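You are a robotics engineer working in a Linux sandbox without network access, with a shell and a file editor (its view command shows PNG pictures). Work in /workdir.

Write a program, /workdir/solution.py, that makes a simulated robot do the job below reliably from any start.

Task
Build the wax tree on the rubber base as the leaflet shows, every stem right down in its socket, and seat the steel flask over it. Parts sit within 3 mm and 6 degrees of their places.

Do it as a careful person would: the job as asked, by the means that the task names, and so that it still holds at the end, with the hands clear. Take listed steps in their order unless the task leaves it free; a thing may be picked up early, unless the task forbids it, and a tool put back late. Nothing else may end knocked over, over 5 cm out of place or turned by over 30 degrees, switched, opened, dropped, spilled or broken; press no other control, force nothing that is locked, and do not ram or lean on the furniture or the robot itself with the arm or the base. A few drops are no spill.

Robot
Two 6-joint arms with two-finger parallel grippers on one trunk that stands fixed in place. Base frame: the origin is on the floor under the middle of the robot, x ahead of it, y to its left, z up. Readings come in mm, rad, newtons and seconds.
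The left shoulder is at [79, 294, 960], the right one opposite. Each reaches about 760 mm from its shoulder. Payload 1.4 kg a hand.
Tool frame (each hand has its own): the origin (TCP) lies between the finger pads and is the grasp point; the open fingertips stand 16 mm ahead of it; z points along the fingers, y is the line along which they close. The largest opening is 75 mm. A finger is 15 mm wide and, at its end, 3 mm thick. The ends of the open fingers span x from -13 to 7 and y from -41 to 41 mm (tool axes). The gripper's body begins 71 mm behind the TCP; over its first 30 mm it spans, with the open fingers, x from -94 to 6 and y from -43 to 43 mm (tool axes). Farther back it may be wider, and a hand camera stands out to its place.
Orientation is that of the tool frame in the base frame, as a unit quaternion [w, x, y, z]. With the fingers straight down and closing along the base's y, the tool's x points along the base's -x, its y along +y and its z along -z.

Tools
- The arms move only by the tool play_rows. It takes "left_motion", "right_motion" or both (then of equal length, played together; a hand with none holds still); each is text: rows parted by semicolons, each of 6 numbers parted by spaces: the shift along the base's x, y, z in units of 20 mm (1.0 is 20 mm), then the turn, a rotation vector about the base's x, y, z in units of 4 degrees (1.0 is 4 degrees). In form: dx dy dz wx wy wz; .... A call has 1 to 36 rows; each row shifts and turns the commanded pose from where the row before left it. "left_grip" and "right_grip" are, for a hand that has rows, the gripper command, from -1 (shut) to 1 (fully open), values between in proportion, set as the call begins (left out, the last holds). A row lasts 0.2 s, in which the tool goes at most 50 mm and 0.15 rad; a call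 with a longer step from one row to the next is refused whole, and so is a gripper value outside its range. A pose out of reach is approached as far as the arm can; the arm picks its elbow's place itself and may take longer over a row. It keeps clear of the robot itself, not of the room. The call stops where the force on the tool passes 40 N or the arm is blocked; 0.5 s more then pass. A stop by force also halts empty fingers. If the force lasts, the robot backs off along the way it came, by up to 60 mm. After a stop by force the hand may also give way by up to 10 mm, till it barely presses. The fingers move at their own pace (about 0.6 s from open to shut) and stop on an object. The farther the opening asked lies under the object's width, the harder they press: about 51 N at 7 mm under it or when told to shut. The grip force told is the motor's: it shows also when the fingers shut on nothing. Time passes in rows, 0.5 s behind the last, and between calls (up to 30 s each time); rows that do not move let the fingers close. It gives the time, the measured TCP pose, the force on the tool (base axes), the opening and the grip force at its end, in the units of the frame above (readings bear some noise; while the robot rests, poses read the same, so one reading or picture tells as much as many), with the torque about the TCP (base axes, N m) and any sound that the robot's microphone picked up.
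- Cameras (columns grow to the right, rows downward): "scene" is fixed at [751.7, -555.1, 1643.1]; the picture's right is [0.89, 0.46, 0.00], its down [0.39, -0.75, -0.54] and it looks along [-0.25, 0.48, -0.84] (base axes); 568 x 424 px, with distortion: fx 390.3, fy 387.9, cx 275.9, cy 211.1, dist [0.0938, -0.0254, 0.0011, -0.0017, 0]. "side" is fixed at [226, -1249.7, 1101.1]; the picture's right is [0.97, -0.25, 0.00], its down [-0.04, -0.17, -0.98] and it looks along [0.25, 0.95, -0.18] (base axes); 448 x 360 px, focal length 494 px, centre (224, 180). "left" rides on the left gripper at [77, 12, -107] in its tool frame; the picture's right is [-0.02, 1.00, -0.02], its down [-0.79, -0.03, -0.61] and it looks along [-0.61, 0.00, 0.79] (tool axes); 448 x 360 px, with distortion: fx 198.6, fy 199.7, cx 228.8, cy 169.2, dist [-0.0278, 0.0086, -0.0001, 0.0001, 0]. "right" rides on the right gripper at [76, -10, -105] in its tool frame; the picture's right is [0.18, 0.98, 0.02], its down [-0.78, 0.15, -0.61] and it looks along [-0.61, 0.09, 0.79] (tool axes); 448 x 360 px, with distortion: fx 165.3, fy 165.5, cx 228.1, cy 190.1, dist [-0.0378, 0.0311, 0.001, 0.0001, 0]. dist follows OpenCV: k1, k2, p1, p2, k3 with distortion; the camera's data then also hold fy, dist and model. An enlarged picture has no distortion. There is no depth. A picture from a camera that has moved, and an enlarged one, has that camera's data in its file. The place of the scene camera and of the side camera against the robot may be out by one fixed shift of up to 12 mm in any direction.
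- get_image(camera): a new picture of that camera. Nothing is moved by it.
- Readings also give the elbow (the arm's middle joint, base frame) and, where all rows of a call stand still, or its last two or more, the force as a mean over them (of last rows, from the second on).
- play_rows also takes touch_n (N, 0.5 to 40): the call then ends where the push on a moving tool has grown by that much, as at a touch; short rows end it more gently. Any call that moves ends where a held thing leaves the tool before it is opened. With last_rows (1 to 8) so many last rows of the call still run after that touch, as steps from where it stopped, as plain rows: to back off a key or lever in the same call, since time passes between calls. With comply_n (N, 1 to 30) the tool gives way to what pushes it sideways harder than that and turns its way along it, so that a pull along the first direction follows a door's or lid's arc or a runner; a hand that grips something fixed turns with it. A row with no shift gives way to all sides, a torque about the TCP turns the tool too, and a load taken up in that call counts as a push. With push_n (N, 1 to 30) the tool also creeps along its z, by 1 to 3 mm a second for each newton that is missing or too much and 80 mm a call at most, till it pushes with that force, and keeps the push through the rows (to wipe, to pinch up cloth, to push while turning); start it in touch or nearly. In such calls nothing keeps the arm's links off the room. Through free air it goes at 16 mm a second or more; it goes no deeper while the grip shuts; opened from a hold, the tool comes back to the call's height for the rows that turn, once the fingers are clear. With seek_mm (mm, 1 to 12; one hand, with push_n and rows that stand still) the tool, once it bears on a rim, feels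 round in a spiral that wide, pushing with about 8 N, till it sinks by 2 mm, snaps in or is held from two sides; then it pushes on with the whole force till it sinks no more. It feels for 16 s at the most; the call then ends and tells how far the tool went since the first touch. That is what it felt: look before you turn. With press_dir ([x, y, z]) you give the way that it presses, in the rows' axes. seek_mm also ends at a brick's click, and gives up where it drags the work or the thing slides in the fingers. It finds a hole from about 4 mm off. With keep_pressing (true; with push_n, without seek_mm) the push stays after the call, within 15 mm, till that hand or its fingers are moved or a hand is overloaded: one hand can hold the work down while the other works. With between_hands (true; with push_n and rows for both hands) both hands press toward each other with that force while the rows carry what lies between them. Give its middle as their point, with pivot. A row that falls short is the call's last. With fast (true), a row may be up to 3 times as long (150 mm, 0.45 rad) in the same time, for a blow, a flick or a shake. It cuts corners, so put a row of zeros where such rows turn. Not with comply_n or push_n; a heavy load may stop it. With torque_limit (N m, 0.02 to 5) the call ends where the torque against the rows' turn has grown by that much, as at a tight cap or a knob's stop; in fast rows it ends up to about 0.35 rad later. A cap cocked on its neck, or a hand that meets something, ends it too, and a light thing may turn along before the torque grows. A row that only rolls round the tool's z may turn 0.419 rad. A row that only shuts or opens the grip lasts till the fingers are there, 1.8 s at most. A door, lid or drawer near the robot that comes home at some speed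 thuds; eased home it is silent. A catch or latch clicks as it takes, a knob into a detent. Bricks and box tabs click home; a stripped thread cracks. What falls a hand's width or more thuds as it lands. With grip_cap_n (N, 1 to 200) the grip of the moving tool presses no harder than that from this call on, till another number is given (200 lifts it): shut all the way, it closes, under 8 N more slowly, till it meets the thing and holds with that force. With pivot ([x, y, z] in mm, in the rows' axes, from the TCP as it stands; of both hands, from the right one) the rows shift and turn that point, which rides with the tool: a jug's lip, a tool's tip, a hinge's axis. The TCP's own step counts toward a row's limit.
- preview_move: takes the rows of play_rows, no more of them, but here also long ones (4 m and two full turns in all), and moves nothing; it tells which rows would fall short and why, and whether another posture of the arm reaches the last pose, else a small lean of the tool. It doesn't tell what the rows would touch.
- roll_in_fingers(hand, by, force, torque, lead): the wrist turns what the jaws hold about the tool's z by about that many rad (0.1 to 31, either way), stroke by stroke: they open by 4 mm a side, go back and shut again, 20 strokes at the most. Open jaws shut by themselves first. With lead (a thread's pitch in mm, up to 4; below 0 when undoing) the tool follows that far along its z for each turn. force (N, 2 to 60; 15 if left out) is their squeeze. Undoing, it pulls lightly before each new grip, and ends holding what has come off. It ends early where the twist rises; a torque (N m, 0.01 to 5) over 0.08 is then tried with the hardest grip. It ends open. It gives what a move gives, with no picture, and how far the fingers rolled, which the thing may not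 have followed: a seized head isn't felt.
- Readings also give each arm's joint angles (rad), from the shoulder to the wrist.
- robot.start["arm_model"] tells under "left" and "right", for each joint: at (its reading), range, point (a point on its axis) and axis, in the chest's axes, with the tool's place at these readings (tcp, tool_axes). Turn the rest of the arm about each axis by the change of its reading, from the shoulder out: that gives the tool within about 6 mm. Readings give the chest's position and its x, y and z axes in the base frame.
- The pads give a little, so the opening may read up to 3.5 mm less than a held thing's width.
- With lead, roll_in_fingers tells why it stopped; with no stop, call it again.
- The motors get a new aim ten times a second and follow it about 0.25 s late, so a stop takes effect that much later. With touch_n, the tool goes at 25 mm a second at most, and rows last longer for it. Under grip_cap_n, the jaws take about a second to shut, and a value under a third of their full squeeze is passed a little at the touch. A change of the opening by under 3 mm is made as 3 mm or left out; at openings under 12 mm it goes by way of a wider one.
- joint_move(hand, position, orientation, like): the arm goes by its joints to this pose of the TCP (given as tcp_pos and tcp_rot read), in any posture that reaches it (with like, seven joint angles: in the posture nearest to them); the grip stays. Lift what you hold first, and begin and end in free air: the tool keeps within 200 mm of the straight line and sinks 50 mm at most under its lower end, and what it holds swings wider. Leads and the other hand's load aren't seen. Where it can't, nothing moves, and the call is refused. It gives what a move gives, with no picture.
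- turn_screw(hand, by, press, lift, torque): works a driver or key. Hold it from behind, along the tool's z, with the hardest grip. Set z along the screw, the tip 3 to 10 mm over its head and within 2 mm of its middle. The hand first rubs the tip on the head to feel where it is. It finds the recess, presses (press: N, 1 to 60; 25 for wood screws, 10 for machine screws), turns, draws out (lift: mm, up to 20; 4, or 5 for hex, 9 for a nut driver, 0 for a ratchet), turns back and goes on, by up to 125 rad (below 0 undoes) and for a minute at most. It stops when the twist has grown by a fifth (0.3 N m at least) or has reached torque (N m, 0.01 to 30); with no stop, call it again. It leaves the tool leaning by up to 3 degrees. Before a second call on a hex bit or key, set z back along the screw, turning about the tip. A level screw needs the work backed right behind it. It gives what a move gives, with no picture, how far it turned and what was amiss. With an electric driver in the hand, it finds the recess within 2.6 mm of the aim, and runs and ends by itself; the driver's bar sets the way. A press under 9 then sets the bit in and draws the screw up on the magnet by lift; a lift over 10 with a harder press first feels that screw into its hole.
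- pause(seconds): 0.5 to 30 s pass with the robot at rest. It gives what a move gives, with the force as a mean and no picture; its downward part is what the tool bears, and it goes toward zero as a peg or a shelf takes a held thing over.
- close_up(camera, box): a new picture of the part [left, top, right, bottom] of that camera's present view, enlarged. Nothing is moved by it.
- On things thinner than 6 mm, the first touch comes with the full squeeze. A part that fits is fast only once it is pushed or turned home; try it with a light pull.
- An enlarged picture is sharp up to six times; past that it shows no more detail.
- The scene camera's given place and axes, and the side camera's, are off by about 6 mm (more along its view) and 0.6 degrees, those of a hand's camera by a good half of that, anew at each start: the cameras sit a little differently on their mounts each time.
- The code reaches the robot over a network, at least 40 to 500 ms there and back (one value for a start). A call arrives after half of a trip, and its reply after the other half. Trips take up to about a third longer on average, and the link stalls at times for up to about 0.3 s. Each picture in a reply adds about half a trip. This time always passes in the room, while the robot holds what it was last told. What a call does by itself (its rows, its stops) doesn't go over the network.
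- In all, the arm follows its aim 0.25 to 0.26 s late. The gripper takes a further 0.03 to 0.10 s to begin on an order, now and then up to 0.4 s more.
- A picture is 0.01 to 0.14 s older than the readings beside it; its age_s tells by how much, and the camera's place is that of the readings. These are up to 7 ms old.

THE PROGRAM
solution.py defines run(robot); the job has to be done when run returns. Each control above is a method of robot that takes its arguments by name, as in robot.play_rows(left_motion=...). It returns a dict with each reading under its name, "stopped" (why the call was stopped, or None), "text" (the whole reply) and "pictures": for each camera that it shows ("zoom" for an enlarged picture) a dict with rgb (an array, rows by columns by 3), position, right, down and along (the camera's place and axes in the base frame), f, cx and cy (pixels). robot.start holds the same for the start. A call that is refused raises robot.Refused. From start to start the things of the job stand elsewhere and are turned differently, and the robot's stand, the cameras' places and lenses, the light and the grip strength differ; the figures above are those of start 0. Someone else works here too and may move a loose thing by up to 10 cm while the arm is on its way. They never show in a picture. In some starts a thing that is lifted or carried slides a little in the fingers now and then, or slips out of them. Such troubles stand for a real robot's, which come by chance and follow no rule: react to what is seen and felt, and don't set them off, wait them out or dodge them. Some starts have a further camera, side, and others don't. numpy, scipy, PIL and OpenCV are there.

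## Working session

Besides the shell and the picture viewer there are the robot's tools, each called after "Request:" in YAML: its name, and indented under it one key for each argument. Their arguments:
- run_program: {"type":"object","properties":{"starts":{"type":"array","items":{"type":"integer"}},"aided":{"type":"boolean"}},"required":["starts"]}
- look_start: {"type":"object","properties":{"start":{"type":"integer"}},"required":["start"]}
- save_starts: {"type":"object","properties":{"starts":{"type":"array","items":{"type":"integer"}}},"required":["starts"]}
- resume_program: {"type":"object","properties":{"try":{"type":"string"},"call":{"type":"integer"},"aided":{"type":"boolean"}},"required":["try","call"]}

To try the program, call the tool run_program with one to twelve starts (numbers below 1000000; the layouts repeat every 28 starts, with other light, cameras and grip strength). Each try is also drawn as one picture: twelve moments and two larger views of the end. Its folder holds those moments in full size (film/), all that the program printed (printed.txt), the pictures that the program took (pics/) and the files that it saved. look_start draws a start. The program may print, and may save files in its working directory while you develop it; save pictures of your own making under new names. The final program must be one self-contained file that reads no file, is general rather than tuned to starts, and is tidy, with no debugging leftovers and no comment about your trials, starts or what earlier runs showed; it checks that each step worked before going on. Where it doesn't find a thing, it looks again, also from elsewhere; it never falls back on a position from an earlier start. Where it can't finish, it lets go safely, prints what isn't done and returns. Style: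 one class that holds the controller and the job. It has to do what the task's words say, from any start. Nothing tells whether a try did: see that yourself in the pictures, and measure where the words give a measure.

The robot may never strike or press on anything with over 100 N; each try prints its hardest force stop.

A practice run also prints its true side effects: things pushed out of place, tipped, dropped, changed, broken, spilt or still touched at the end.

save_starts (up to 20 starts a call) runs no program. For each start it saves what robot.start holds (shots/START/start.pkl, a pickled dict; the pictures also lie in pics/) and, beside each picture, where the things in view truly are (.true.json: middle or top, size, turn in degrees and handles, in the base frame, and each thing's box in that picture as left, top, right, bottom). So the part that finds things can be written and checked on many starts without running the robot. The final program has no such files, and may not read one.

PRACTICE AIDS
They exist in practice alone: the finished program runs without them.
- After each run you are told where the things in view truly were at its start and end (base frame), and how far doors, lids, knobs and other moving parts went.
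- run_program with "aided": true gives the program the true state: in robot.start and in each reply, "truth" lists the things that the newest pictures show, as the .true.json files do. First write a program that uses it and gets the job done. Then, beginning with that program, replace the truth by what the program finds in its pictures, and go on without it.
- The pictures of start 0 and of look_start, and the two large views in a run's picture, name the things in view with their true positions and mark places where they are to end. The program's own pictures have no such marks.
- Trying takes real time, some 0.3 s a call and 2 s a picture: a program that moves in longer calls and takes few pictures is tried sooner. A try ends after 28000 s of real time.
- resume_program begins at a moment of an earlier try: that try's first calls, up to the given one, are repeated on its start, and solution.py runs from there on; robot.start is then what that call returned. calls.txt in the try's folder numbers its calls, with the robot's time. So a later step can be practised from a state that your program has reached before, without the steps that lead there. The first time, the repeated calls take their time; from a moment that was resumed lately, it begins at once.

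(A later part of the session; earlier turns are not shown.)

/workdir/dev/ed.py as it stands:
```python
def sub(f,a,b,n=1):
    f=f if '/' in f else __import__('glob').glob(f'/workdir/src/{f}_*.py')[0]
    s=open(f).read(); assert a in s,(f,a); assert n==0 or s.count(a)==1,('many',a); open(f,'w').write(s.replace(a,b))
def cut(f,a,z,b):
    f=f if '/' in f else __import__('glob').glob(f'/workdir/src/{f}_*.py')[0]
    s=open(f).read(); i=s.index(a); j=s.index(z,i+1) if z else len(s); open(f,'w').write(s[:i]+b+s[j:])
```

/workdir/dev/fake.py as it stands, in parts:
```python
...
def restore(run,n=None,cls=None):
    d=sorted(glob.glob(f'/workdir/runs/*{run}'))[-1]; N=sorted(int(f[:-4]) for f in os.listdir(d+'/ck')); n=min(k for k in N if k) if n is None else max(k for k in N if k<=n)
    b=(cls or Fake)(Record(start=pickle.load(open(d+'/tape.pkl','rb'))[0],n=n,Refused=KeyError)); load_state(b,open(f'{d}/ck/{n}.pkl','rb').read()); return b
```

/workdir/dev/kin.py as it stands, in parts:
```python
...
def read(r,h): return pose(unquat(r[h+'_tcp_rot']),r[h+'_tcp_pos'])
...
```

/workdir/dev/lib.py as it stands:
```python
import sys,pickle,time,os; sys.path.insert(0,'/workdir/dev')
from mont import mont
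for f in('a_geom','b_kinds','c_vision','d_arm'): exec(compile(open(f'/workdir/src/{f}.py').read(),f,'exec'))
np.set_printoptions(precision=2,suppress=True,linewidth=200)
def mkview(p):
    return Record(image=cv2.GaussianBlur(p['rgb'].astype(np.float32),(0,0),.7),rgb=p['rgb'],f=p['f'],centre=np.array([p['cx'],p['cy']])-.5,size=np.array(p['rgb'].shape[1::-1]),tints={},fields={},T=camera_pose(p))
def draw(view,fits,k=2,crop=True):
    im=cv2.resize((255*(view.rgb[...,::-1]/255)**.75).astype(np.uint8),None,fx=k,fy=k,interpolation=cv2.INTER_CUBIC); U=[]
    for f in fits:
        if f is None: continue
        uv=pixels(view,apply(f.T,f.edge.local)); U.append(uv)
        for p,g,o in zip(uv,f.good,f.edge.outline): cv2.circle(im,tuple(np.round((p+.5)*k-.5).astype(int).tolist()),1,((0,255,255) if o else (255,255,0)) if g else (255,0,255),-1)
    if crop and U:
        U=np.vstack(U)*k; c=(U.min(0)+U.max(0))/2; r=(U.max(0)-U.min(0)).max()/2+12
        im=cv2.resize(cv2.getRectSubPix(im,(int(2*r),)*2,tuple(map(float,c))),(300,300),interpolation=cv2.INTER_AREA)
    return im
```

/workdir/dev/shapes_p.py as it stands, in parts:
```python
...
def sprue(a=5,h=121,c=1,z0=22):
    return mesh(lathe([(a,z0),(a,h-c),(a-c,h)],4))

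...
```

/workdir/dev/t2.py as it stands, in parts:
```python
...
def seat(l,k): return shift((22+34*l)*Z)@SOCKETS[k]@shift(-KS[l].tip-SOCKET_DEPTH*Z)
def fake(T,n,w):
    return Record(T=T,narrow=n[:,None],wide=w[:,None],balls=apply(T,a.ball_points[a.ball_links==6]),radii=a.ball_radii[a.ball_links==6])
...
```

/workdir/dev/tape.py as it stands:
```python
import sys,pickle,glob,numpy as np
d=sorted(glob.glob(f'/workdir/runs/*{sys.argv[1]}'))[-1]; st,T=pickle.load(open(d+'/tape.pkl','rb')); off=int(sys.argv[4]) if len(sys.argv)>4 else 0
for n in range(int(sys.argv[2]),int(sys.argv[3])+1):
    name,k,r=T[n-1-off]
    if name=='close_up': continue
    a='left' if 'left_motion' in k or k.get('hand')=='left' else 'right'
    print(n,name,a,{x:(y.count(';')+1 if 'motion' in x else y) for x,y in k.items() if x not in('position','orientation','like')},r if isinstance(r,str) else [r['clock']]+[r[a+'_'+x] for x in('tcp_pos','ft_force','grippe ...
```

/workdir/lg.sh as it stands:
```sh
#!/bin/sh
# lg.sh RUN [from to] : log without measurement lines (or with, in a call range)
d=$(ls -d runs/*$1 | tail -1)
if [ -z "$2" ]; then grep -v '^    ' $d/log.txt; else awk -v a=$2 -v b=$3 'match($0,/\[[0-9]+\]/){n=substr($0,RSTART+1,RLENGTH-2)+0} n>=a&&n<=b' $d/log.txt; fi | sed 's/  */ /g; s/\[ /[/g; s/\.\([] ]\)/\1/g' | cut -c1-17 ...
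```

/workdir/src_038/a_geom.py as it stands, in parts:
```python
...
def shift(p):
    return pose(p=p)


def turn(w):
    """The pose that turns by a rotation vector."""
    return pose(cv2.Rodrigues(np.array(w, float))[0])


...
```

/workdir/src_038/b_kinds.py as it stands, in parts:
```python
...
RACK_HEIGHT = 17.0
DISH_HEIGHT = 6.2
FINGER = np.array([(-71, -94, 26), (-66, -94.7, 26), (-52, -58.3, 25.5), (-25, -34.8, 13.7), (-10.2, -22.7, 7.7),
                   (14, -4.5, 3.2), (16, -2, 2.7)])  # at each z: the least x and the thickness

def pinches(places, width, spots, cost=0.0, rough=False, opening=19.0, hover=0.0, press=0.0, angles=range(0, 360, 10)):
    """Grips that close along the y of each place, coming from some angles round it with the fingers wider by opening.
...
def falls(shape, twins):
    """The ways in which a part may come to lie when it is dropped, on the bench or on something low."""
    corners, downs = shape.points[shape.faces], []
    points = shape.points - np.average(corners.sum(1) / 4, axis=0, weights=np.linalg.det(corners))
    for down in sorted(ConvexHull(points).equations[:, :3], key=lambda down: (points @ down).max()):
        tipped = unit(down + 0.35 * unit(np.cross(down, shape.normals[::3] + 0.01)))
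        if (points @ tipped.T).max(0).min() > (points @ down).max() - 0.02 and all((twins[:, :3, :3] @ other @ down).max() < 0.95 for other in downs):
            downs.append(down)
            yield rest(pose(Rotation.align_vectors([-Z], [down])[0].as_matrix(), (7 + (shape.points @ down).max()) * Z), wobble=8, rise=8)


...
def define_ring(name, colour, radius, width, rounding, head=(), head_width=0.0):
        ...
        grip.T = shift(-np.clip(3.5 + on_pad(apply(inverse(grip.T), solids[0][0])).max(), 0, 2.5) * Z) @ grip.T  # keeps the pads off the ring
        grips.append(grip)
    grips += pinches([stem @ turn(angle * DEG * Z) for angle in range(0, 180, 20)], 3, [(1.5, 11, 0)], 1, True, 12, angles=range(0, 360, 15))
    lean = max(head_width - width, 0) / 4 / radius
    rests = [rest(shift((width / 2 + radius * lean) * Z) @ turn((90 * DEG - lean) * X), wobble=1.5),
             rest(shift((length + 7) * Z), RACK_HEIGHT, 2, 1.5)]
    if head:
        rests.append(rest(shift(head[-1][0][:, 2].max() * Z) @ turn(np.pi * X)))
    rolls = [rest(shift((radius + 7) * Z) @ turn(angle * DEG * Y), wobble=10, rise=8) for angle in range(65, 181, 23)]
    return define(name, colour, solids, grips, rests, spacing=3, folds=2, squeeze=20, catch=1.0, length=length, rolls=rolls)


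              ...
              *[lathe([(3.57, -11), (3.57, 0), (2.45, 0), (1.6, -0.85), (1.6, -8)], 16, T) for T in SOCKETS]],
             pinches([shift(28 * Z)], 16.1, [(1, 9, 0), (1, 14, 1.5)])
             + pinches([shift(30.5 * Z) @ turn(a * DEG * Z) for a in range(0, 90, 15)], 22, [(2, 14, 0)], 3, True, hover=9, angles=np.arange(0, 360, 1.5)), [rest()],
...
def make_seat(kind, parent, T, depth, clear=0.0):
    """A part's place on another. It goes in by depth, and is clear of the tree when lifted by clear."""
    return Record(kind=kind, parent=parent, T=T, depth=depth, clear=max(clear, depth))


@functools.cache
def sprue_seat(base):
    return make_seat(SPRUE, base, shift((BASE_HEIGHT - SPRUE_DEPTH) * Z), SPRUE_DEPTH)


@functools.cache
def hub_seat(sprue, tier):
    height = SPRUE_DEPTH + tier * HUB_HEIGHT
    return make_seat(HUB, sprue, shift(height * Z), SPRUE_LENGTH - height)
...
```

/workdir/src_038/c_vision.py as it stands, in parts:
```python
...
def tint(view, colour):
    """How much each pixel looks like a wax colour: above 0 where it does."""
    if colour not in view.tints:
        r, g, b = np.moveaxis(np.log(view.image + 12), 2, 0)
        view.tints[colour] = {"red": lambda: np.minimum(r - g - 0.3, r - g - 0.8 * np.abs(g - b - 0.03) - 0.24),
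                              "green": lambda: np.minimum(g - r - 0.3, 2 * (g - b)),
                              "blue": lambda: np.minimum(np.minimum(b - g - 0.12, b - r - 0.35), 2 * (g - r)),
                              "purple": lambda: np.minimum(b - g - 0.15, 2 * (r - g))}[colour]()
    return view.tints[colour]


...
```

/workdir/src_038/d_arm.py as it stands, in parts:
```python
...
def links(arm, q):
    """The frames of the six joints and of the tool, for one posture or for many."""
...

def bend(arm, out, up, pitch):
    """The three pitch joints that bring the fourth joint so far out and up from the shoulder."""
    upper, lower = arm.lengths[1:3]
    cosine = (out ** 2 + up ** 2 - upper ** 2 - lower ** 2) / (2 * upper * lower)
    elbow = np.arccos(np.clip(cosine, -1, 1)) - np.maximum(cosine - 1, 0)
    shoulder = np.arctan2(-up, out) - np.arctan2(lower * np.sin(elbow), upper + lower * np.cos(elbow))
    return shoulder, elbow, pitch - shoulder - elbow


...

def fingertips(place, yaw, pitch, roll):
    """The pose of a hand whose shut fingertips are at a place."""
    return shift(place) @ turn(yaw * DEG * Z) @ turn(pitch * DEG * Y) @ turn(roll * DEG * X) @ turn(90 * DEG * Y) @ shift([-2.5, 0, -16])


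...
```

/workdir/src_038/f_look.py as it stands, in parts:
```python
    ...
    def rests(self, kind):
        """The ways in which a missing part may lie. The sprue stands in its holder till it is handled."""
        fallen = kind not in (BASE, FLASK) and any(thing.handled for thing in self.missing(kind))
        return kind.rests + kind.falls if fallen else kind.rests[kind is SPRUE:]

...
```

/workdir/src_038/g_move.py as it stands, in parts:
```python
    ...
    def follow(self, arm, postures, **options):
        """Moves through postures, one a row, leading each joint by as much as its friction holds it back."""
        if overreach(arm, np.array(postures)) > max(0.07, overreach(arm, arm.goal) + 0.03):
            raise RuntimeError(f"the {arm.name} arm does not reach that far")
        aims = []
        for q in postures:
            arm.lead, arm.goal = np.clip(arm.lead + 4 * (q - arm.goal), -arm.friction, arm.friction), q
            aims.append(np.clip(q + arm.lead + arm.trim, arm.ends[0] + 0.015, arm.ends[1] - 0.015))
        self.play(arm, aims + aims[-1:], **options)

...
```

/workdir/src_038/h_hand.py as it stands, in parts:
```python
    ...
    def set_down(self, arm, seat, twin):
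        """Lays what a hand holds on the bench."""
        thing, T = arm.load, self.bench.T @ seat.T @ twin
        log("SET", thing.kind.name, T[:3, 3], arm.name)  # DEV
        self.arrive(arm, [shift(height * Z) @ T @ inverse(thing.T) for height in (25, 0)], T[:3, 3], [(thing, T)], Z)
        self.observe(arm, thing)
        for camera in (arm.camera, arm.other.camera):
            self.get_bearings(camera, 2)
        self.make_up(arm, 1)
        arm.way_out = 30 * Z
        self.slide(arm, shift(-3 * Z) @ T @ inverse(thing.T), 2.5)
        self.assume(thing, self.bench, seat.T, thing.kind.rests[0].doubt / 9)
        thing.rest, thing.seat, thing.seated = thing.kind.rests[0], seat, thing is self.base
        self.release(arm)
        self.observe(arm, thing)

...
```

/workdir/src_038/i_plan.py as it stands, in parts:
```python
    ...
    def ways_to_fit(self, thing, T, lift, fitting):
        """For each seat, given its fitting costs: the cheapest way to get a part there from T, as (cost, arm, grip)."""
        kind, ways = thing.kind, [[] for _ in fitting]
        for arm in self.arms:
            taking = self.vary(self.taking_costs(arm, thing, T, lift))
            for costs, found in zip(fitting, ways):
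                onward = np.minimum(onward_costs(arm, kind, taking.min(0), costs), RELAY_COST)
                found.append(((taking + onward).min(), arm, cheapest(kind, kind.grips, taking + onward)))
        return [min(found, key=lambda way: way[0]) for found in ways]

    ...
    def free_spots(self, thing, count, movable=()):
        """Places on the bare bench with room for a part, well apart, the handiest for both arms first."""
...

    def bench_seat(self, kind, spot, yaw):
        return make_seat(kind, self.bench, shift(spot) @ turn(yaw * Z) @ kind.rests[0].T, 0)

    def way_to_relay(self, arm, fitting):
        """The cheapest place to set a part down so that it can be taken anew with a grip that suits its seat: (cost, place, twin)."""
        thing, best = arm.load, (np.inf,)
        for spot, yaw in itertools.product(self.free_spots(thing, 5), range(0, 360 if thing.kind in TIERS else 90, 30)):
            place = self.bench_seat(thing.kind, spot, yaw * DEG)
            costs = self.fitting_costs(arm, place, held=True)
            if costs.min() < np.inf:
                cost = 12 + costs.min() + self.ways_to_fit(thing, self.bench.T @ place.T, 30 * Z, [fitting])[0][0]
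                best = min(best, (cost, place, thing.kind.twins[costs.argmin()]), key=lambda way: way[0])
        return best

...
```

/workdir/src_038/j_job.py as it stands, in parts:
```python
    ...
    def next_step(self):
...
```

```bash
cd /workdir && export OMP_NUM_THREADS=1; cat > dev/t1.py <<'E'
exec(open('/workdir/dev/fake.py').read())
np.set_printoptions(precision=1,suppress=True,linewidth=200)
D=pickle.load(open('/workdir/data/fric.pkl','rb'))
rows=[]
for key,(a,L) in D.items():
    a=Record(**a); last=np.zeros(6); prev=None; trav=np.zeros(6); pq=None
    for n,Q,q,w,f in L:
        if Q is None: prev=None; continue
        P=Q if prev is None else np.vstack([prev,Q]); prev=Q[-1]; rate=np.zeros(6)
        for d in np.diff(P,axis=0):
            m=np.abs(d)>.0007; s=np.sign(d)
            trav=np.where(m,np.where(s==last,trav+abs(d),abs(d)),trav); last=np.where(m,s,last)
        F=links(a,q); out=np.linalg.norm((F[5,:3,3]-a.foot)[:2]); el=np.linalg.norm((F[2,:3,3]-a.foot)[:2])*np.sign(np.cos(q[1]))
        if len(Q)>8 and f<30: rows.append(np.r_[1000*(q-Q[-1]),last,1000*trav,out,el,int(key[0])*2+(key[1]=='left'),len(Q)])
R=np.array(rows)
for j in range(6):
    print('J',j+1)
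    for s in (1,-1):
        print('  ',s,*[f"{R[m,j].mean():6.1f}±{R[m,j].std():3.1f}({m.sum():3d})" if m.any() else ' '*15 for lo,hi in ((0,250),(250,320),(320,390),(390,460),(460,520),(520,700)) for m in [(R[:,6+j]==s)&(R[:,12+j]>30)&(R[:,18]>lo)&(R[:,18]<=hi)]])
E
python3 dev/t1.py
```

```text
J 1
   1   -5.5±4.1(  7)   -6.2±4.8(209)   -4.4±3.1(327)   -4.8±3.5(235)   -5.0±2.9(211)   -3.6±2.1( 37)
   -1    2.9±3.3( 23)    3.4±3.7(178)    3.7±3.3(317)    4.0±2.7(274)    3.5±3.7(209)    4.2±1.6( 50)
J 2
   1   -9.5±8.6( 12)   -9.7±5.7(216)  -10.5±4.4(559)  -12.6±4.9(589)  -13.0±8.3(465)  -12.4±11.6(194)
   -1    8.8±4.2( 18)   11.3±5.8(224)   13.1±4.5(335)   15.5±5.7(283)   19.0±7.2(211)   18.0±10.1( 33)
J 3
   1   -7.1±5.6( 30)   -7.7±7.9(291)   -7.8±7.6(515)   -6.6±8.5(544)  -10.0±12.8(386)   -3.7±18.1( 71)
   -1   15.2±0.0(  1)    6.9±10.8(145)    9.9±6.6(350)   10.7±8.6(333)    8.8±13.9(293)    5.7±28.9(128)
J 4
   1   -5.0±4.4( 10)   -5.2±8.8(194)   -7.4±7.0(329)   -7.0±9.3(242)   -3.8±11.7(203)   -2.1±24.2( 82)
   -1    9.5±9.5( 21)    8.9±10.0(244)    8.6±8.9(558)    7.2±9.0(637)    9.0±11.9(502)    6.1±15.8(143)
J 5
   1   -8.5±4.0( 17)   -7.1±5.8(222)   -7.8±5.2(371)   -8.4±5.5(360)   -7.0±5.3(285)   -8.5±5.9( 87)
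   -1    8.8±4.9( 13)    8.4±5.4(199)    8.3±5.1(453)    8.4±5.6(398)    9.5±5.9(360)    7.7±5.4(135)
J 6
   1   -8.2±6.3( 12)   -7.4±6.7(232)   -6.5±5.6(410)   -6.8±6.8(407)   -7.3±6.4(353)   -7.6±5.3(126)
   -1    7.1±7.7( 18)    6.1±5.9(199)    6.2±6.0(452)    8.6±7.7(467)    6.1±6.1(317)    6.2±6.3(105)
```

```bash
cd /workdir && export OMP_NUM_THREADS=1
cat dev/tints.py; cat > dev/t1.py <<'E'
import pickle,numpy as np,collections
C=pickle.load(open('/workdir/data/cols.pkl','rb'))
print(collections.Counter(c[2] for c in C))
def feats(rgb):
    r,g,b=np.log(np.array(rgb,float)+12).T; return r-g,g-b
fs={'old':lambda u,v:np.minimum(u-.3,u-.8*abs(v-.03)-.24),
    'a':lambda u,v:np.minimum(np.minimum(u-.3,u+.8*v-.264),u-np.minimum(.8*v+.216,.5)),
    'b':lambda u,v:np.minimum(np.minimum(u-.3,u+.8*v-.264),u-np.minimum(.8*v+.216,.55)),
    'c':lambda u,v:u-np.interp(v,(-1,-.045,.1,.4,1),(1.064,.3,.3,.5,.56))}
for name in sorted({c[2] for c in C}):
    u,v=feats([c[3] for c in C if c[2]==name]); print(name,'u',np.percentile(u,[0,2,10,50,90,98,100]).round(2),'v',np.percentile(v,[0,2,10,50,90,98,100]).round(2))
    if name not in('signet ring','wide band'):
      for k,f in fs.items(): print('    ',k,np.percentile(f(u,v),[0,2,10,50,90,98,100]).round(2))
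E
python3 dev/t1.py
```

```text
# tints.py RUN colour calls...
exec(open('/workdir/dev/lib.py').read())
import glob; sys.path.insert(0,'/workdir/dev'); from crop import picmap
D=sorted(glob.glob(f'/workdir/runs/*{sys.argv[1]}'))[-1]; P=picmap(D); A=[]
for n in sys.argv[3:]:
    im=cv2.imread(P[int(n)]); v=Record(image=cv2.GaussianBlur(im[...,::-1].astype(np.float32),(0,0),.7),tints={}); t=tint(v,sys.argv[2]); m=im.copy(); m[t>0]=(0,255,255); m[t>.1]=(0,0,255); m[t>.25]=(255,0,255)
    cv2.putText(im,n,(2,20),0,.7,(255,255,255),2); A.append(np.vstack([cv2.resize(x,(260,200),interpolation=cv2.INTER_AREA) for x in(im,m)]))
cv2.imwrite('/workdir/v/a.png',np.hstack(A))
Counter({'signet': 2376, 'sprue': 2310, 'wide b': 2008, 'solita': 1791, 'hub': 1572, 'holder': 1188, 'rack': 910, 'bench': 887})
bench u [-0.9  -0.06 -0.02  0.08  0.41  0.99  1.29] v [-0.18  0.03  0.09  0.18  0.31  0.5   0.86]
     old [-1.55 -0.54 -0.43 -0.3  -0.08  0.64  0.92]
     a [-1.4  -0.53 -0.43 -0.3  -0.02  0.64  0.92]
     b [-1.43 -0.54 -0.43 -0.3  -0.04  0.64  0.92]
     c [-1.39 -0.5  -0.41 -0.29 -0.02  0.65  0.92]
holder u [0.   0.13 0.2  0.28 0.61 0.89 1.01] v [-0.03  0.09  0.26  0.42  0.62  0.71  0.96]
     old [-0.64 -0.56 -0.47 -0.26  0.08  0.5   0.7 ]
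     a [-0.41 -0.37 -0.3  -0.21  0.15  0.5   0.7 ]
     b [-0.44 -0.39 -0.35 -0.24  0.11  0.5   0.7 ]
     c [-0.41 -0.36 -0.31 -0.21  0.14  0.5   0.7 ]
hub u [-1.14 -0.6   0.08  0.77  1.02  1.17  1.39] v [-0.68 -0.24 -0.07  0.2   0.56  0.75  0.98]
     old [-1.73 -1.22 -0.27  0.32  0.66  0.84  0.99]
     a [-1.64 -1.11 -0.26  0.35  0.66  0.84  0.99]
     b [-1.69 -1.16 -0.26  0.34  0.66  0.84  0.99]
     c [-1.65 -1.12 -0.26  0.36  0.66  0.84  0.99]
rack u [-0.82 -0.58  0.09  0.23  0.31  0.36  0.69] v [-0.66 -0.51  0.02  0.45  0.61  0.67  0.83]
     old [-1.57 -1.27 -0.58 -0.36 -0.2  -0.15  0.2 ]
     a [-1.57 -1.27 -0.39 -0.24 -0.17 -0.12  0.2 ]
     b [-1.57 -1.27 -0.43 -0.27 -0.19 -0.15  0.2 ]
     c [-1.57 -1.27 -0.4  -0.24 -0.17 -0.12  0.2 ]
signet u [-1.38 -1.13 -0.93 -0.59 -0.21  0.09  0.84] v [-0.57  0.1   0.24  0.45  0.59  0.71  0.84]
     old [-2.14 -1.83 -1.55 -1.18 -0.65 -0.25  0.54]
     a [-1.88 -1.63 -1.43 -1.08 -0.65 -0.25  0.54]
     b [-1.93 -1.68 -1.48 -1.13 -0.65 -0.25  0.54]
     c [-1.89 -1.65 -1.44 -1.09 -0.65 -0.25  0.54]
solita u [-0.34  0.02  0.26  0.49  0.63  0.72  0.86] v [-1.08 -0.82 -0.71 -0.49 -0.14  0.21  0.41]
     old [-0.98 -0.4  -0.34 -0.19  0.01  0.18  0.33]
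     a [-0.98 -0.4  -0.34 -0.19  0.01  0.18  0.33]
     b [-0.98 -0.4  -0.34 -0.19  0.01  0.18  0.33]
     c [-0.98 -0.4  -0.34 -0.19  0.01  0.18  0.33]
sprue u [-0.62 -0.    0.09  0.73  0.99  1.12  1.41] v [-0.64 -0.11 -0.    0.16  0.43  0.66  1.08]
     old [-1.31 -0.36 -0.26  0.32  0.64  0.79  1.02]
     a [-1.31 -0.36 -0.26  0.34  0.64  0.79  1.02]
     b [-1.31 -0.36 -0.26  0.33  0.64  0.79  1.02]
     c [-1.31 -0.35 -0.25  0.34  0.64  0.79  1.02]
wide b u [-0.81 -0.69 -0.57 -0.26  0.04  0.16  1.11] v [-0.7  -0.61 -0.53 -0.37  0.04  0.22  0.42]
     old [-1.54 -1.39 -1.23 -0.82 -0.32 -0.18  0.78]
     a [-1.54 -1.39 -1.23 -0.82 -0.32 -0.18  0.78]
     b [-1.54 -1.39 -1.23 -0.82 -0.32 -0.18  0.78]
     c [-1.54 -1.39 -1.23 -0.82 -0.31 -0.18  0.78]
```

```bash
cd /workdir && export OMP_NUM_THREADS=1; cat > dev/t1.py <<'E'
import pickle,numpy as np,collections
C=pickle.load(open('/workdir/data/cols.pkl','rb'))
def feats(rgb):
    r,g,b=np.log(np.array(rgb,float)+12).T; return r-g,g-b
G=collections.defaultdict(list)
for c in C: G[c[0],c[1],c[2]].append(c[3])
for name in ('bench','rack','holder','hub','sprue'):
    P=sorted([(*np.median(feats(v),axis=1).round(2).tolist(),k[0][-8:],k[1]) for k,v in G.items() if k[2]==name and len(v)>3],reverse=name in('bench','rack','holder'))
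    print(name,len(P),P[:7])
E
python3 dev/t1.py; python3 - <<'E'
exec(open('/workdir/dev/ed.py').read())
sub('c','np.minimum(r - g - 0.3, r - g - 0.8 * np.abs(g - b - 0.03) - 0.24)','r - g - np.maximum(0.26 + 0.8 * (b - g), np.clip(0.23 + 0.7 * (g - b), 0.3, 0.52))')
E
python3 dev/tints.py 038_start64 red 18 71 72 74 135 20
```

```text
bench 92 [(0.49, 0.22, '_start68', 'left'), (0.43, 0.49, '_start36', 'right'), (0.23, 0.27, '_start50', 'left'), (0.22, 0.26, '_start50', 'left'), (0.22, 0.09, '_start74', 'left'), (0.2, 0.27, '_start50', 'right'), (0.19, 0.26, '_start50', 'right')]
rack 83 [(0.38, 0.46, '_start29', 'left'), (0.35, 0.43, '_start62', 'right'), (0.33, 0.59, '_start31', 'left'), (0.33, 0.53, '_start59', 'left'), (0.32, 0.58, '_start64', 'scene'), (0.32, 0.54, '_start65', 'left'), (0.31, 0.39, '_start32', 'right')]
holder 83 [(0.41, 0.42, '_start29', 'left'), (0.4, 0.57, '_start32', 'right'), (0.38, 0.58, '_start32', 'left'), (0.37, 0.47, '_start62', 'left'), (0.37, 0.38, '_start29', 'right'), (0.37, 0.27, '_start74', 'right'), (0.37, 0.27, '_start74', 'right')]
hub 92 [(0.24, 0.14, '_start48', 'side'), (0.39, 0.03, '_start57', 'right'), (0.43, 0.11, '_start37', 'left'), (0.44, 0.25, '_start35', 'right'), (0.59, 0.04, '_start55', 'right'), (0.6, 0.53, '_start58', 'right'), (0.63, 0.49, '_start58', 'left')]
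sprue 83 [(0.04, 0.1, '_start55', 'left'), (0.06, 0.19, '_start44', 'left'), (0.24, 0.22, '_start65', 'left'), (0.37, 0.2, '_start44', 'left'), (0.49, -0.01, '_start55', 'right'), (0.5, 0.23, '_start44', 'right'), (0.52, 0.0, '_start55', 'right')]
```

View /workdir/v/a.png

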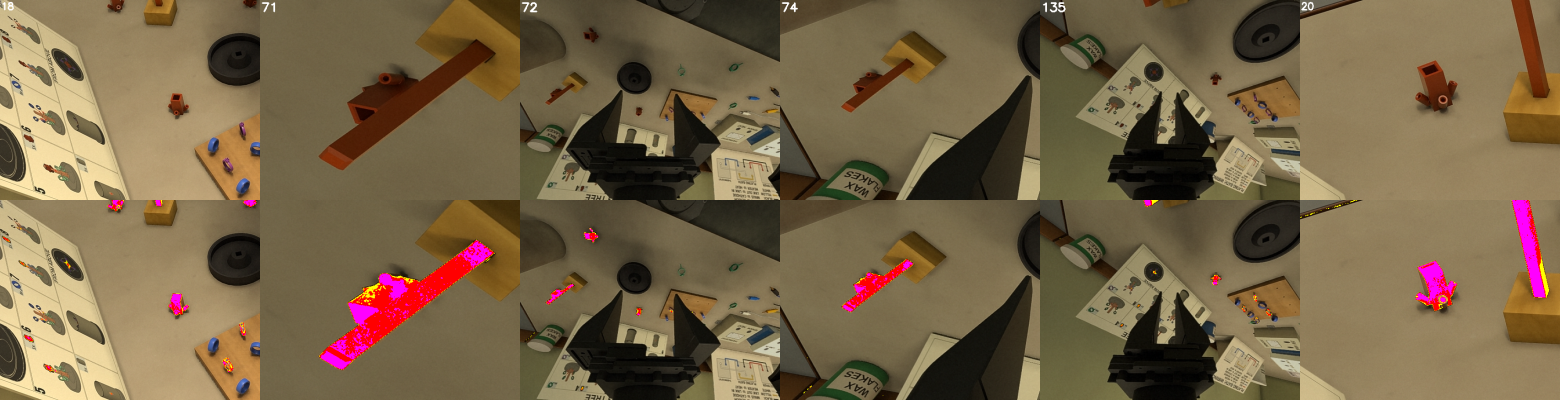

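```bash
cd /workdir && export OMP_NUM_THREADS=1; grep "identify" runs/038_start64/log.txt | grep -v "sprue\|hub" | sed 's/  */ /g' | head -24 | cut -c1-70 | tr '\n' ';'; grep -m1 "^missing" runs/038_start64/log.txt; cat > dev/t1.py <<'E'
import pickle,numpy as np,collections
C=pickle.load(open('/workdir/data/cols.pkl','rb'))
def feats(rgb):
    r,g,b=np.log(np.array(rgb,float)+12).T; return r-g,b-g
G=collections.defaultdict(list)
for c in C: G[c[0],c[1],c[2]].append(c[3])
M={k:np.median(feats(v),axis=1).round(2).tolist() for k,v in G.items() if len(v)>3}
for name in ('solita','wide b','signet'):
    P=sorted([(v[::-1] if name!='signet' else [-v[0],v[1]],M.get((k[0],k[1],'rack' if name!='signet' else 'bench')),k[0][-2:],k[1][0]) for k,v in M.items() if k[2]==name])
    print(name,len(P),P[:7])
E
python3 dev/t1.py; N=$(grep "solita" runs/038_start64/log.txt | grep -v identify | sed 's/.*\[\([0-9]*\)\] \(left\|right\|scene\).*/\1/' | uniq | awk 'NR%3==0' | head -6 | tr '\n' ' '); python3 dev/tints.py 038_start64 purple $N
```

```text
 [2] identify scene base [ 361. -189. 751.] 0.47 False; [3] identify scene base [ 276. -456. 751.] 0.33 False; [4] identify scene base [ 151. -666. 751.] 0.4 False; [5] identify scene flask [ 273. -455. 815.] 0.82 True; [7] identify scene signet ring [331. -18. 768.] 0.95 True; [8] identify scene signet ring [295. 141. 768.] 0.93 True; [9] identify scene wide band [520. -44. 768.] 0.86 True; [10] identify scene wide band [469. 6. 768.] 0.99 True; [11] identify scene wide band [477. 12. 768.] 0.38 False; [12] identify scene wide band [530. 47. 768.] 0.87 True; [13] identify scene wide band [482. 98. 768.] 0.99 True; [14] identify scene solitaire [464. -40. 767.] 0.9 True; [15] identify scene solitaire [524. 1. 766.] 0.94 True; [16] identify scene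 solitaire [474. 50. 766.] 0.9 True; [24] identify scene signet ring [448. 224. 764.] 0.93 True; [25] identify scene signet ring [589. 165. 764.] 0.93 True; [26] identify scene solitaire [533. 90. 763.] 0.9 True; [47] identify left base [ 382. -161. 773.] 0.99 True;missing ['sprue', 'hub'] unsure ['flask']
solita 80 [([0.21, 0.39], [0.17, -0.41], '54', 'r'), ([0.23, 0.18], [0.11, -0.45], '37', 'r'), ([0.25, 0.58], [0.3, -0.62], '64', 'r'), ([0.27, 0.59], [0.3, -0.6], '64', 'l'), ([0.29, 0.33], [0.19, -0.47], '66', 'r'), ([0.3, 0.29], [0.22, -0.31], '39', 'r'), ([0.31, 0.58], [0.29, -0.53], '50', 'r')]
wide b 83 [([-0.08, 0.06], [0.29, -0.53], '50', 'r'), ([-0.05, 0.02], [0.28, -0.39], '41', 'r'), ([0.03, -0.18], [0.27, -0.47], '59', 'r'), ([0.08, -0.1], [0.17, -0.41], '54', 'r'), ([0.19, -0.01], [0.28, -0.38], '32', 'l'), ([0.2, -0.08], [0.24, -0.27], '70', 'r'), ([0.21, -0.12], [0.19, -0.46], '68', 'r')]
signet 88 [([0.33, -0.44], [0.17, -0.17], '29', 'l'), ([0.4, -0.5], [0.08, -0.15], '48', 'l'), ([0.42, -0.35], None, '64', 's'), ([0.42, -0.28], [0.02, -0.23], '54', 'r'), ([0.43, -0.45], None, '64', 's'), ([0.43, -0.42], [0.12, -0.29], '64', 'r'), ([0.43, -0.42], [0.12, -0.08], '33', 'l')]Traceback (most recent call last):
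  File "/workdir/dev/tints.py", line 6, in <module>
    im=cv2.imread(P[int(n)]); v=Record(image=cv2.GaussianBlur(im[...,::-1].astype(np.float32),(0,0),.7),tints={}); t=tint(v,sys.argv[2]); m=im.copy(); m[t>0]=(0,255,255); m[t>.1]=(0,0,255); m[t>.25]=(255,0,255)
                    ~~~^^^
ValueError: invalid literal for int() with base 10: '[271]'
```

View /workdir/v/a.png

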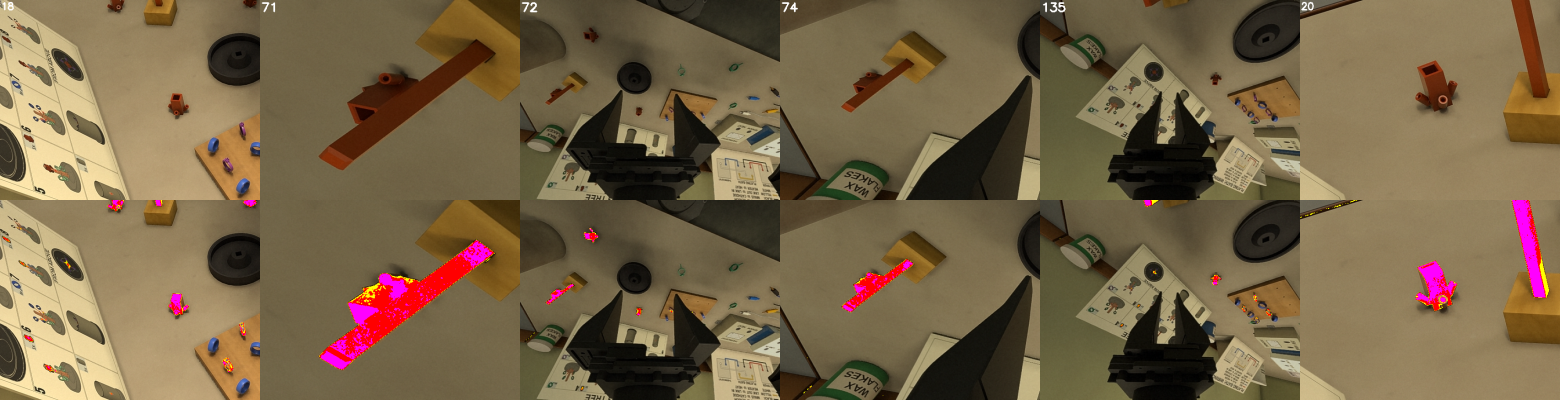

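```bash
cd /workdir && export OMP_NUM_THREADS=1; python3 - <<'E'
exec(open('/workdir/dev/ed.py').read())
sub('b','DISH_HEIGHT = 6.2\n','DISH_HEIGHT = 6.2\nFALL_HEIGHT = 7.0  # about how high over the bench a part that has fallen may lie\n')
sub('b','(7 + (shape.points @ down).max())','(FALL_HEIGHT + (shape.points @ down).max())')
sub('b','shift((radius + 7) * Z) @ turn(angle','shift((radius + FALL_HEIGHT) * Z) @ turn(angle')
sub('b','pinches([shift(28 * Z)], 16.1, [(1, 9, 0), (1, 14, 1.5)])','pinches([shift(29.5 * Z)], 16.1, [(1, 9, 0), (1, 13, 1.5)])')
sub('d','''def fingertips(place''','''@functools.cache
def relay_costs(kind):
    """What it costs to set a part down from each grip and to fetch it anew: more if the hand can't lay it down as it should lie."""
    dive = (kind.rests[0].T @ kind.twins[:, None] @ kind.grips.T)[..., 2, 2].min(0)
    return RELAY_COST * np.interp(dive, (-0.6, -0.3), (1, 2))


def fingertips(place''')
sub('d','''def bend(arm''','''def stretch(arm, q):
    """A measure of how much the shoulder bears in a posture."""
    return 90 + np.linalg.norm((links(arm, q)[5, :3, 3] - arm.foot)[:2])


def bend(arm''')
sub('g','''            arm.lead, arm.goal = np.clip(arm.lead + 4 * (q - arm.goal), -arm.friction, arm.friction), q''','''            friction = arm.friction * [1, stretch(arm, q) / stretch(arm, arm.home), 1, 1, 1, 1]
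            arm.lead, arm.goal = np.clip(arm.lead + 4 * (q - arm.goal), -friction, friction), q''')
sub('i','taking.min(0), costs), RELAY_COST)','taking.min(0), costs), relay_costs(kind))')
sub('i','''    def bench_seat(self, kind, spot, yaw):
        return make_seat(kind, self.bench, shift(spot) @ turn(yaw * Z) @ kind.rests[0].T, 0)
''','''    def bench_seat(self, kind, spot, yaw, rest=None):
        rest = rest or kind.rests[0]
        return Record(rest=rest, **vars(make_seat(kind, self.bench, shift(spot - FALL_HEIGHT * (rest in kind.falls) * Z) @ turn(yaw * Z) @ rest.T, 0)))
''')
sub('i','''        for spot, yaw in itertools.product(self.free_spots(thing, 5), range(0, 360 if thing.kind in TIERS else 90, 30)):
            place = self.bench_seat(thing.kind, spot, yaw * DEG)
''','''        rests = thing.kind.rests[:1] + [thing.rest] * (thing.kind not in TIERS and thing.rest in thing.kind.falls)
        for spot, (rest, yaw) in itertools.product(self.free_spots(thing, 5), [(rest, yaw) for rest in rests for yaw in rest.yaws[::2]]):
            place = self.bench_seat(thing.kind, spot, yaw, rest)
''')
sub('h','''seat.T, thing.kind.rests[0].doubt / 9)
        thing.rest, thing.seat, thing.seated = thing.kind.rests[0], seat''','''seat.T, seat.rest.doubt / 9)
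        thing.rest, thing.seat, thing.seated = seat.rest, seat''')
E
cat dev/p2.py; cat > dev/t1.py <<'E'
exec(open('/workdir/dev/fake.py').read())
VERB=1
for k in (HUB,SPRUE,BASE,FLASK): print(k.name,[(f.T[2,:3].round(2).tolist(),f.T[2,3].round(),len(f.yaws)) for f in k.falls])
b=restore('038_start70',1097)
import time
for i in range(7):
    t=time.time()
    try: b.next_step()
    except RuntimeError as e: print('T',e); b.failures+=1
    print('   t',round(time.time()-t,1))
E
python3 dev/t1.py | grep -v "dock\|closed\|in hand"
```

```text
exec(open('/workdir/dev/fake.py').read())
import collections
L=[]
def log(*a):
    L.append(a)
    if VERB: print(*a,flush=True)
VERB=len(sys.argv)>2
for n in sys.argv[1].split(','):
    L.clear(); b=restore(n,10**6 if n[0]=='f' else None) if '_' in n else thaw(sorted(glob.glob(f'runs/*_start{n}/state.pkl'))[-1][:-10],Fake); t=time.time()
    for s,u in itertools.combinations(b.known(),2):
        if gap(s.T,u.T)[0]<10 and s.parent is b.bench: u.T=shift([0,0,0])@u.T; u.T[:3,3]=min((2*p.T[:3,3]-q.T[:3,3] for p in b.known() for q in b.known() if b.is_in_rack(p) and b.is_in_rack(q) and 30<gap(p.T,q.T)[0]<48),key=lambda x:np.linalg.norm(x-s.T[:3,3])+999*any(np.linalg.norm(x-o.T[:3,3])<20 for o in b.known())); u.T[2,3]=s.T[2,3]; b.clutter=np.where(np.linalg.norm((BENCH_GRID-u.T[:3,3])[...,:2],axis=-1)<60,np.minimum(b.clutter,17),b.clutter)
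    try: b.failures=0; b.build(); r='ok'
    except Exception as e: r=repr(e) if isinstance(e,KeyError) else traceback.format_exc()
    c=collections.Counter(a[0].split()[0] for a in L if a[0].isupper())
    print(n,r,dict(c),'calls',b.robot.n,'rows',getattr(b,'rows',0),'t',round(time.time()-t),*([a for a in L if a[0]=='site']+[[]])[0][1:],{str(a[1]) for a in L if a[0].startswith('TROUBLE')},flush=True)
    d=f'runs/f_{n.split("start")[-1]}'; os.makedirs(d+'/ck',exist_ok=True); open(d+'/ck/1.pkl','wb').write(dump_state(b)); pickle.dump((b.robot.start,),open(d+'/tape.pkl','wb'))
hub [([-0.7, 0.7, -0.12], np.float64(22.0), 24), ([0.0, 0.91, -0.41], np.float64(28.0), 24), ([0.0, 0.0, 1.0], np.float64(7.0), 6), ([-0.0, 0.0, -1.0], np.float64(41.0), 6)]
sprue [([0.0, 1.0, 0.0], np.float64(12.0), 24)]
base [([0.0, 0.0, 1.0], np.float64(6.0), 6), ([-0.0, 0.0, -1.0], np.float64(29.0), 6)]
flask [([-0.88, -0.47, -0.0], np.float64(57.0), 24), ([-0.0, 0.0, -1.0], np.float64(157.0), 1), ([0.0, 0.0, 1.0], np.float64(7.0), 1)]
costs [52.] [52.]
PICK hub [ 309. -134.  750.] left 22.0 [  0.8   0.   -0.6 -23.1  -0.   31.3] pitch 48
   t 1.3
  direct inf passing inf relay 57.4
SET hub [455.01 -75.   751.12] left
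   t 3.5
costs [44.] [44.]
PICK hub [451. -59. 749.] left 22.0 [  0.8  -0.   -0.6 -22.2   0.   32.6] pitch 46
   t 0.4
  direct inf passing inf relay 20.8
SET hub [465.   -35.   735.77] left
   t 4.5
costs [6.] [6.]
PICK hub [465. -35. 753.] left 16.1 [-0.5  0.  -0.9 15.8  0.  34.5] pitch 60
   t 0.8
  direct 3.9 passing inf relay inf
INSERT hub left [0. 0. 1.]
   t 0.9
costs [4. 4. 4. 4.] [ 4.  4.  4. 10.]
PICK solitaire [446. 248. 762.] left 6.7 [-0.3  0.  -0.9  5.   0.  14. ] pitch 70
   t 1.4
```

```bash
cd /workdir && export OMP_NUM_THREADS=1; ./lg.sh 038_start60 1055 1100 | grep -v "signet\|wide b\|solita\| hub" | cut -c1-140 | head -40; python3 dev/tape.py 038_start60 1066 1079; python3 - <<'E'
import cv2
im=cv2.imread('/workdir/runs/038_start60/film.png'); print(im.shape); h=im.shape[0]
cv2.imwrite('/workdir/v/a.png',im[int(h*.55):])
E
```

```text
 [1057] right base q0.91 n396 s0/0 m0 [-0.4 2.4 1.7 0.4 -0.3 -0 ]
 [1057] right sprue q0.63 n32 s0/0 m1** [-0.7 -0.2 1.4 0.1 0.5 0.1]
 ck [1062]
costs [4] [4]
PICK flask [669 -348 815] right 2 [-0.6 0 -0.8 89 -49 112.2] pitch 50
 [1066] right flask q0.88 n382 s0/0 m4 [6.2 -3.3 5.6 -0.7 -0.6 0.1]
 [1067] left flask q0.95 n399 s0/0 m2 [-0.2 -0.1 -1.6 0.2 0.2 -0 ]
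 dock [1067] 0 [5.2 1.7 -34.7] [-1 0 0] F [3 -0 1]
 [1069] right flask q0.91 n426 s0/0 m0 [0.6 0.9 -0.3 -0 -0 0.1]
 [1070] left flask q0.94 n356 s0/0 m0 [0.1 -0.3 -0.1 0 0 -0.1]
 dock [1070] 0.0 [-1.2 -0.9 -2.3] [-0 -0 0] F [-4 0 -0]
 closed 3.8 50.1
 [1074] right flask q0.83 n343 s0/0 m2 [3 1.4 -0.5 0.5 -1.9 -1 ]
 [1075] left flask q0.90 n344 s0/0 m1 [-2.4 0.8 -2.3 0.2 0.3 -0.1]
 in hand [-2.3 -0.6 -2.3 -0.6 1.7 -0.7]
 ck [1075]
 direct 1.4 passing inf relay inf
INSERT flask right [0 0 1]
[1077] !! ["right joints allow a turn about the tool's z of: [2.793, -1.396]", 'heard: thud', 'stopped in row 21 (right hand): the held thin
TROUBLE [1078] the right arm was stopped: stopped in row 21 (right hand): the held thing left the tool; the commanded pose is now the measur
 ck [1078]
SEARCH flask
 [1079] left base q0.81 n510 s0/0 m2 [-2.8 2.3 0.9 -0.2 0.4 -0.8]
 bearings left 1 1
 [1081] identify left flask [748 -126 816] 0.39 False
 [1082] identify left flask [268 82 816] 0.34 False
 [1083] identify left flask [240 84 816] 0.16 False
 bearings right False 0
 [1085] identify right flask [275 37 816] 0.42 False
 [1086] identify right flask [341 508 816] 0.31 False
 [1087] identify right flask [731 246 816] 0.3 False
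 bearings scene False 0
 [1093] identify scene flask [865 475 816] 0.47 False
 [1094] identify scene flask [431 506 816] None False
 [1095] identify scene flask [538 452 816] 0.17 False
 [1096] side base q0.26 n131 s0/0 m1 NO [-3.4 5 -2.8 0.1 -0.2 0.3]
 bearings side False 1
 [1098] identify side flask [205 485 816] 0.37 False
 [1099] identify side flask [391 -100 816] 0.35 False
 [1100] identify side flask [469 415 816] 0.24 False
1068 play_rows right {'right_motion': 15} [1988.8, [651.5, -308.0, 886.3], [-3.7, 0.5, -0.2], 21.5, 0.1]
1071 play_rows right {'right_motion': 5, 'right_grip': -1.0, 'grip_cap_n': 200} [1991.6, [652.8, -308.3, 886.8], [-2.6, -0.2, 0.5], 3.8, 50.1]
1072 play_rows right {'right_motion': 12} [1994.8, [632.3, -306.1, 902.3], [-3.6, 0.5, -5.4], 3.5, 50.7]
1073 play_rows right {'right_motion': 4} [1996.3, [641.5, -306.0, 907.2], [-1.5, 0.4, -6.2], 3.5, 50.0]
1076 play_rows left {'left_motion': 30} [2004.6, [248.0, 4.3, 838.1], [-0.6, 0.0, 1.2], 18.2, 0.1]
1077 play_rows right {'right_motion': 30} [2009.8, [414.9, -68.8, 1087.5], [0.9, 1.0, 1.1], 0.0, 34.5]
1078 joint_move right {'hand': 'right'} [2010.7, [415.2, -69.1, 1087.4], [0.4, 0.5, -0.1], 0.0, 33.9]
(1000, 1280, 3)
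```

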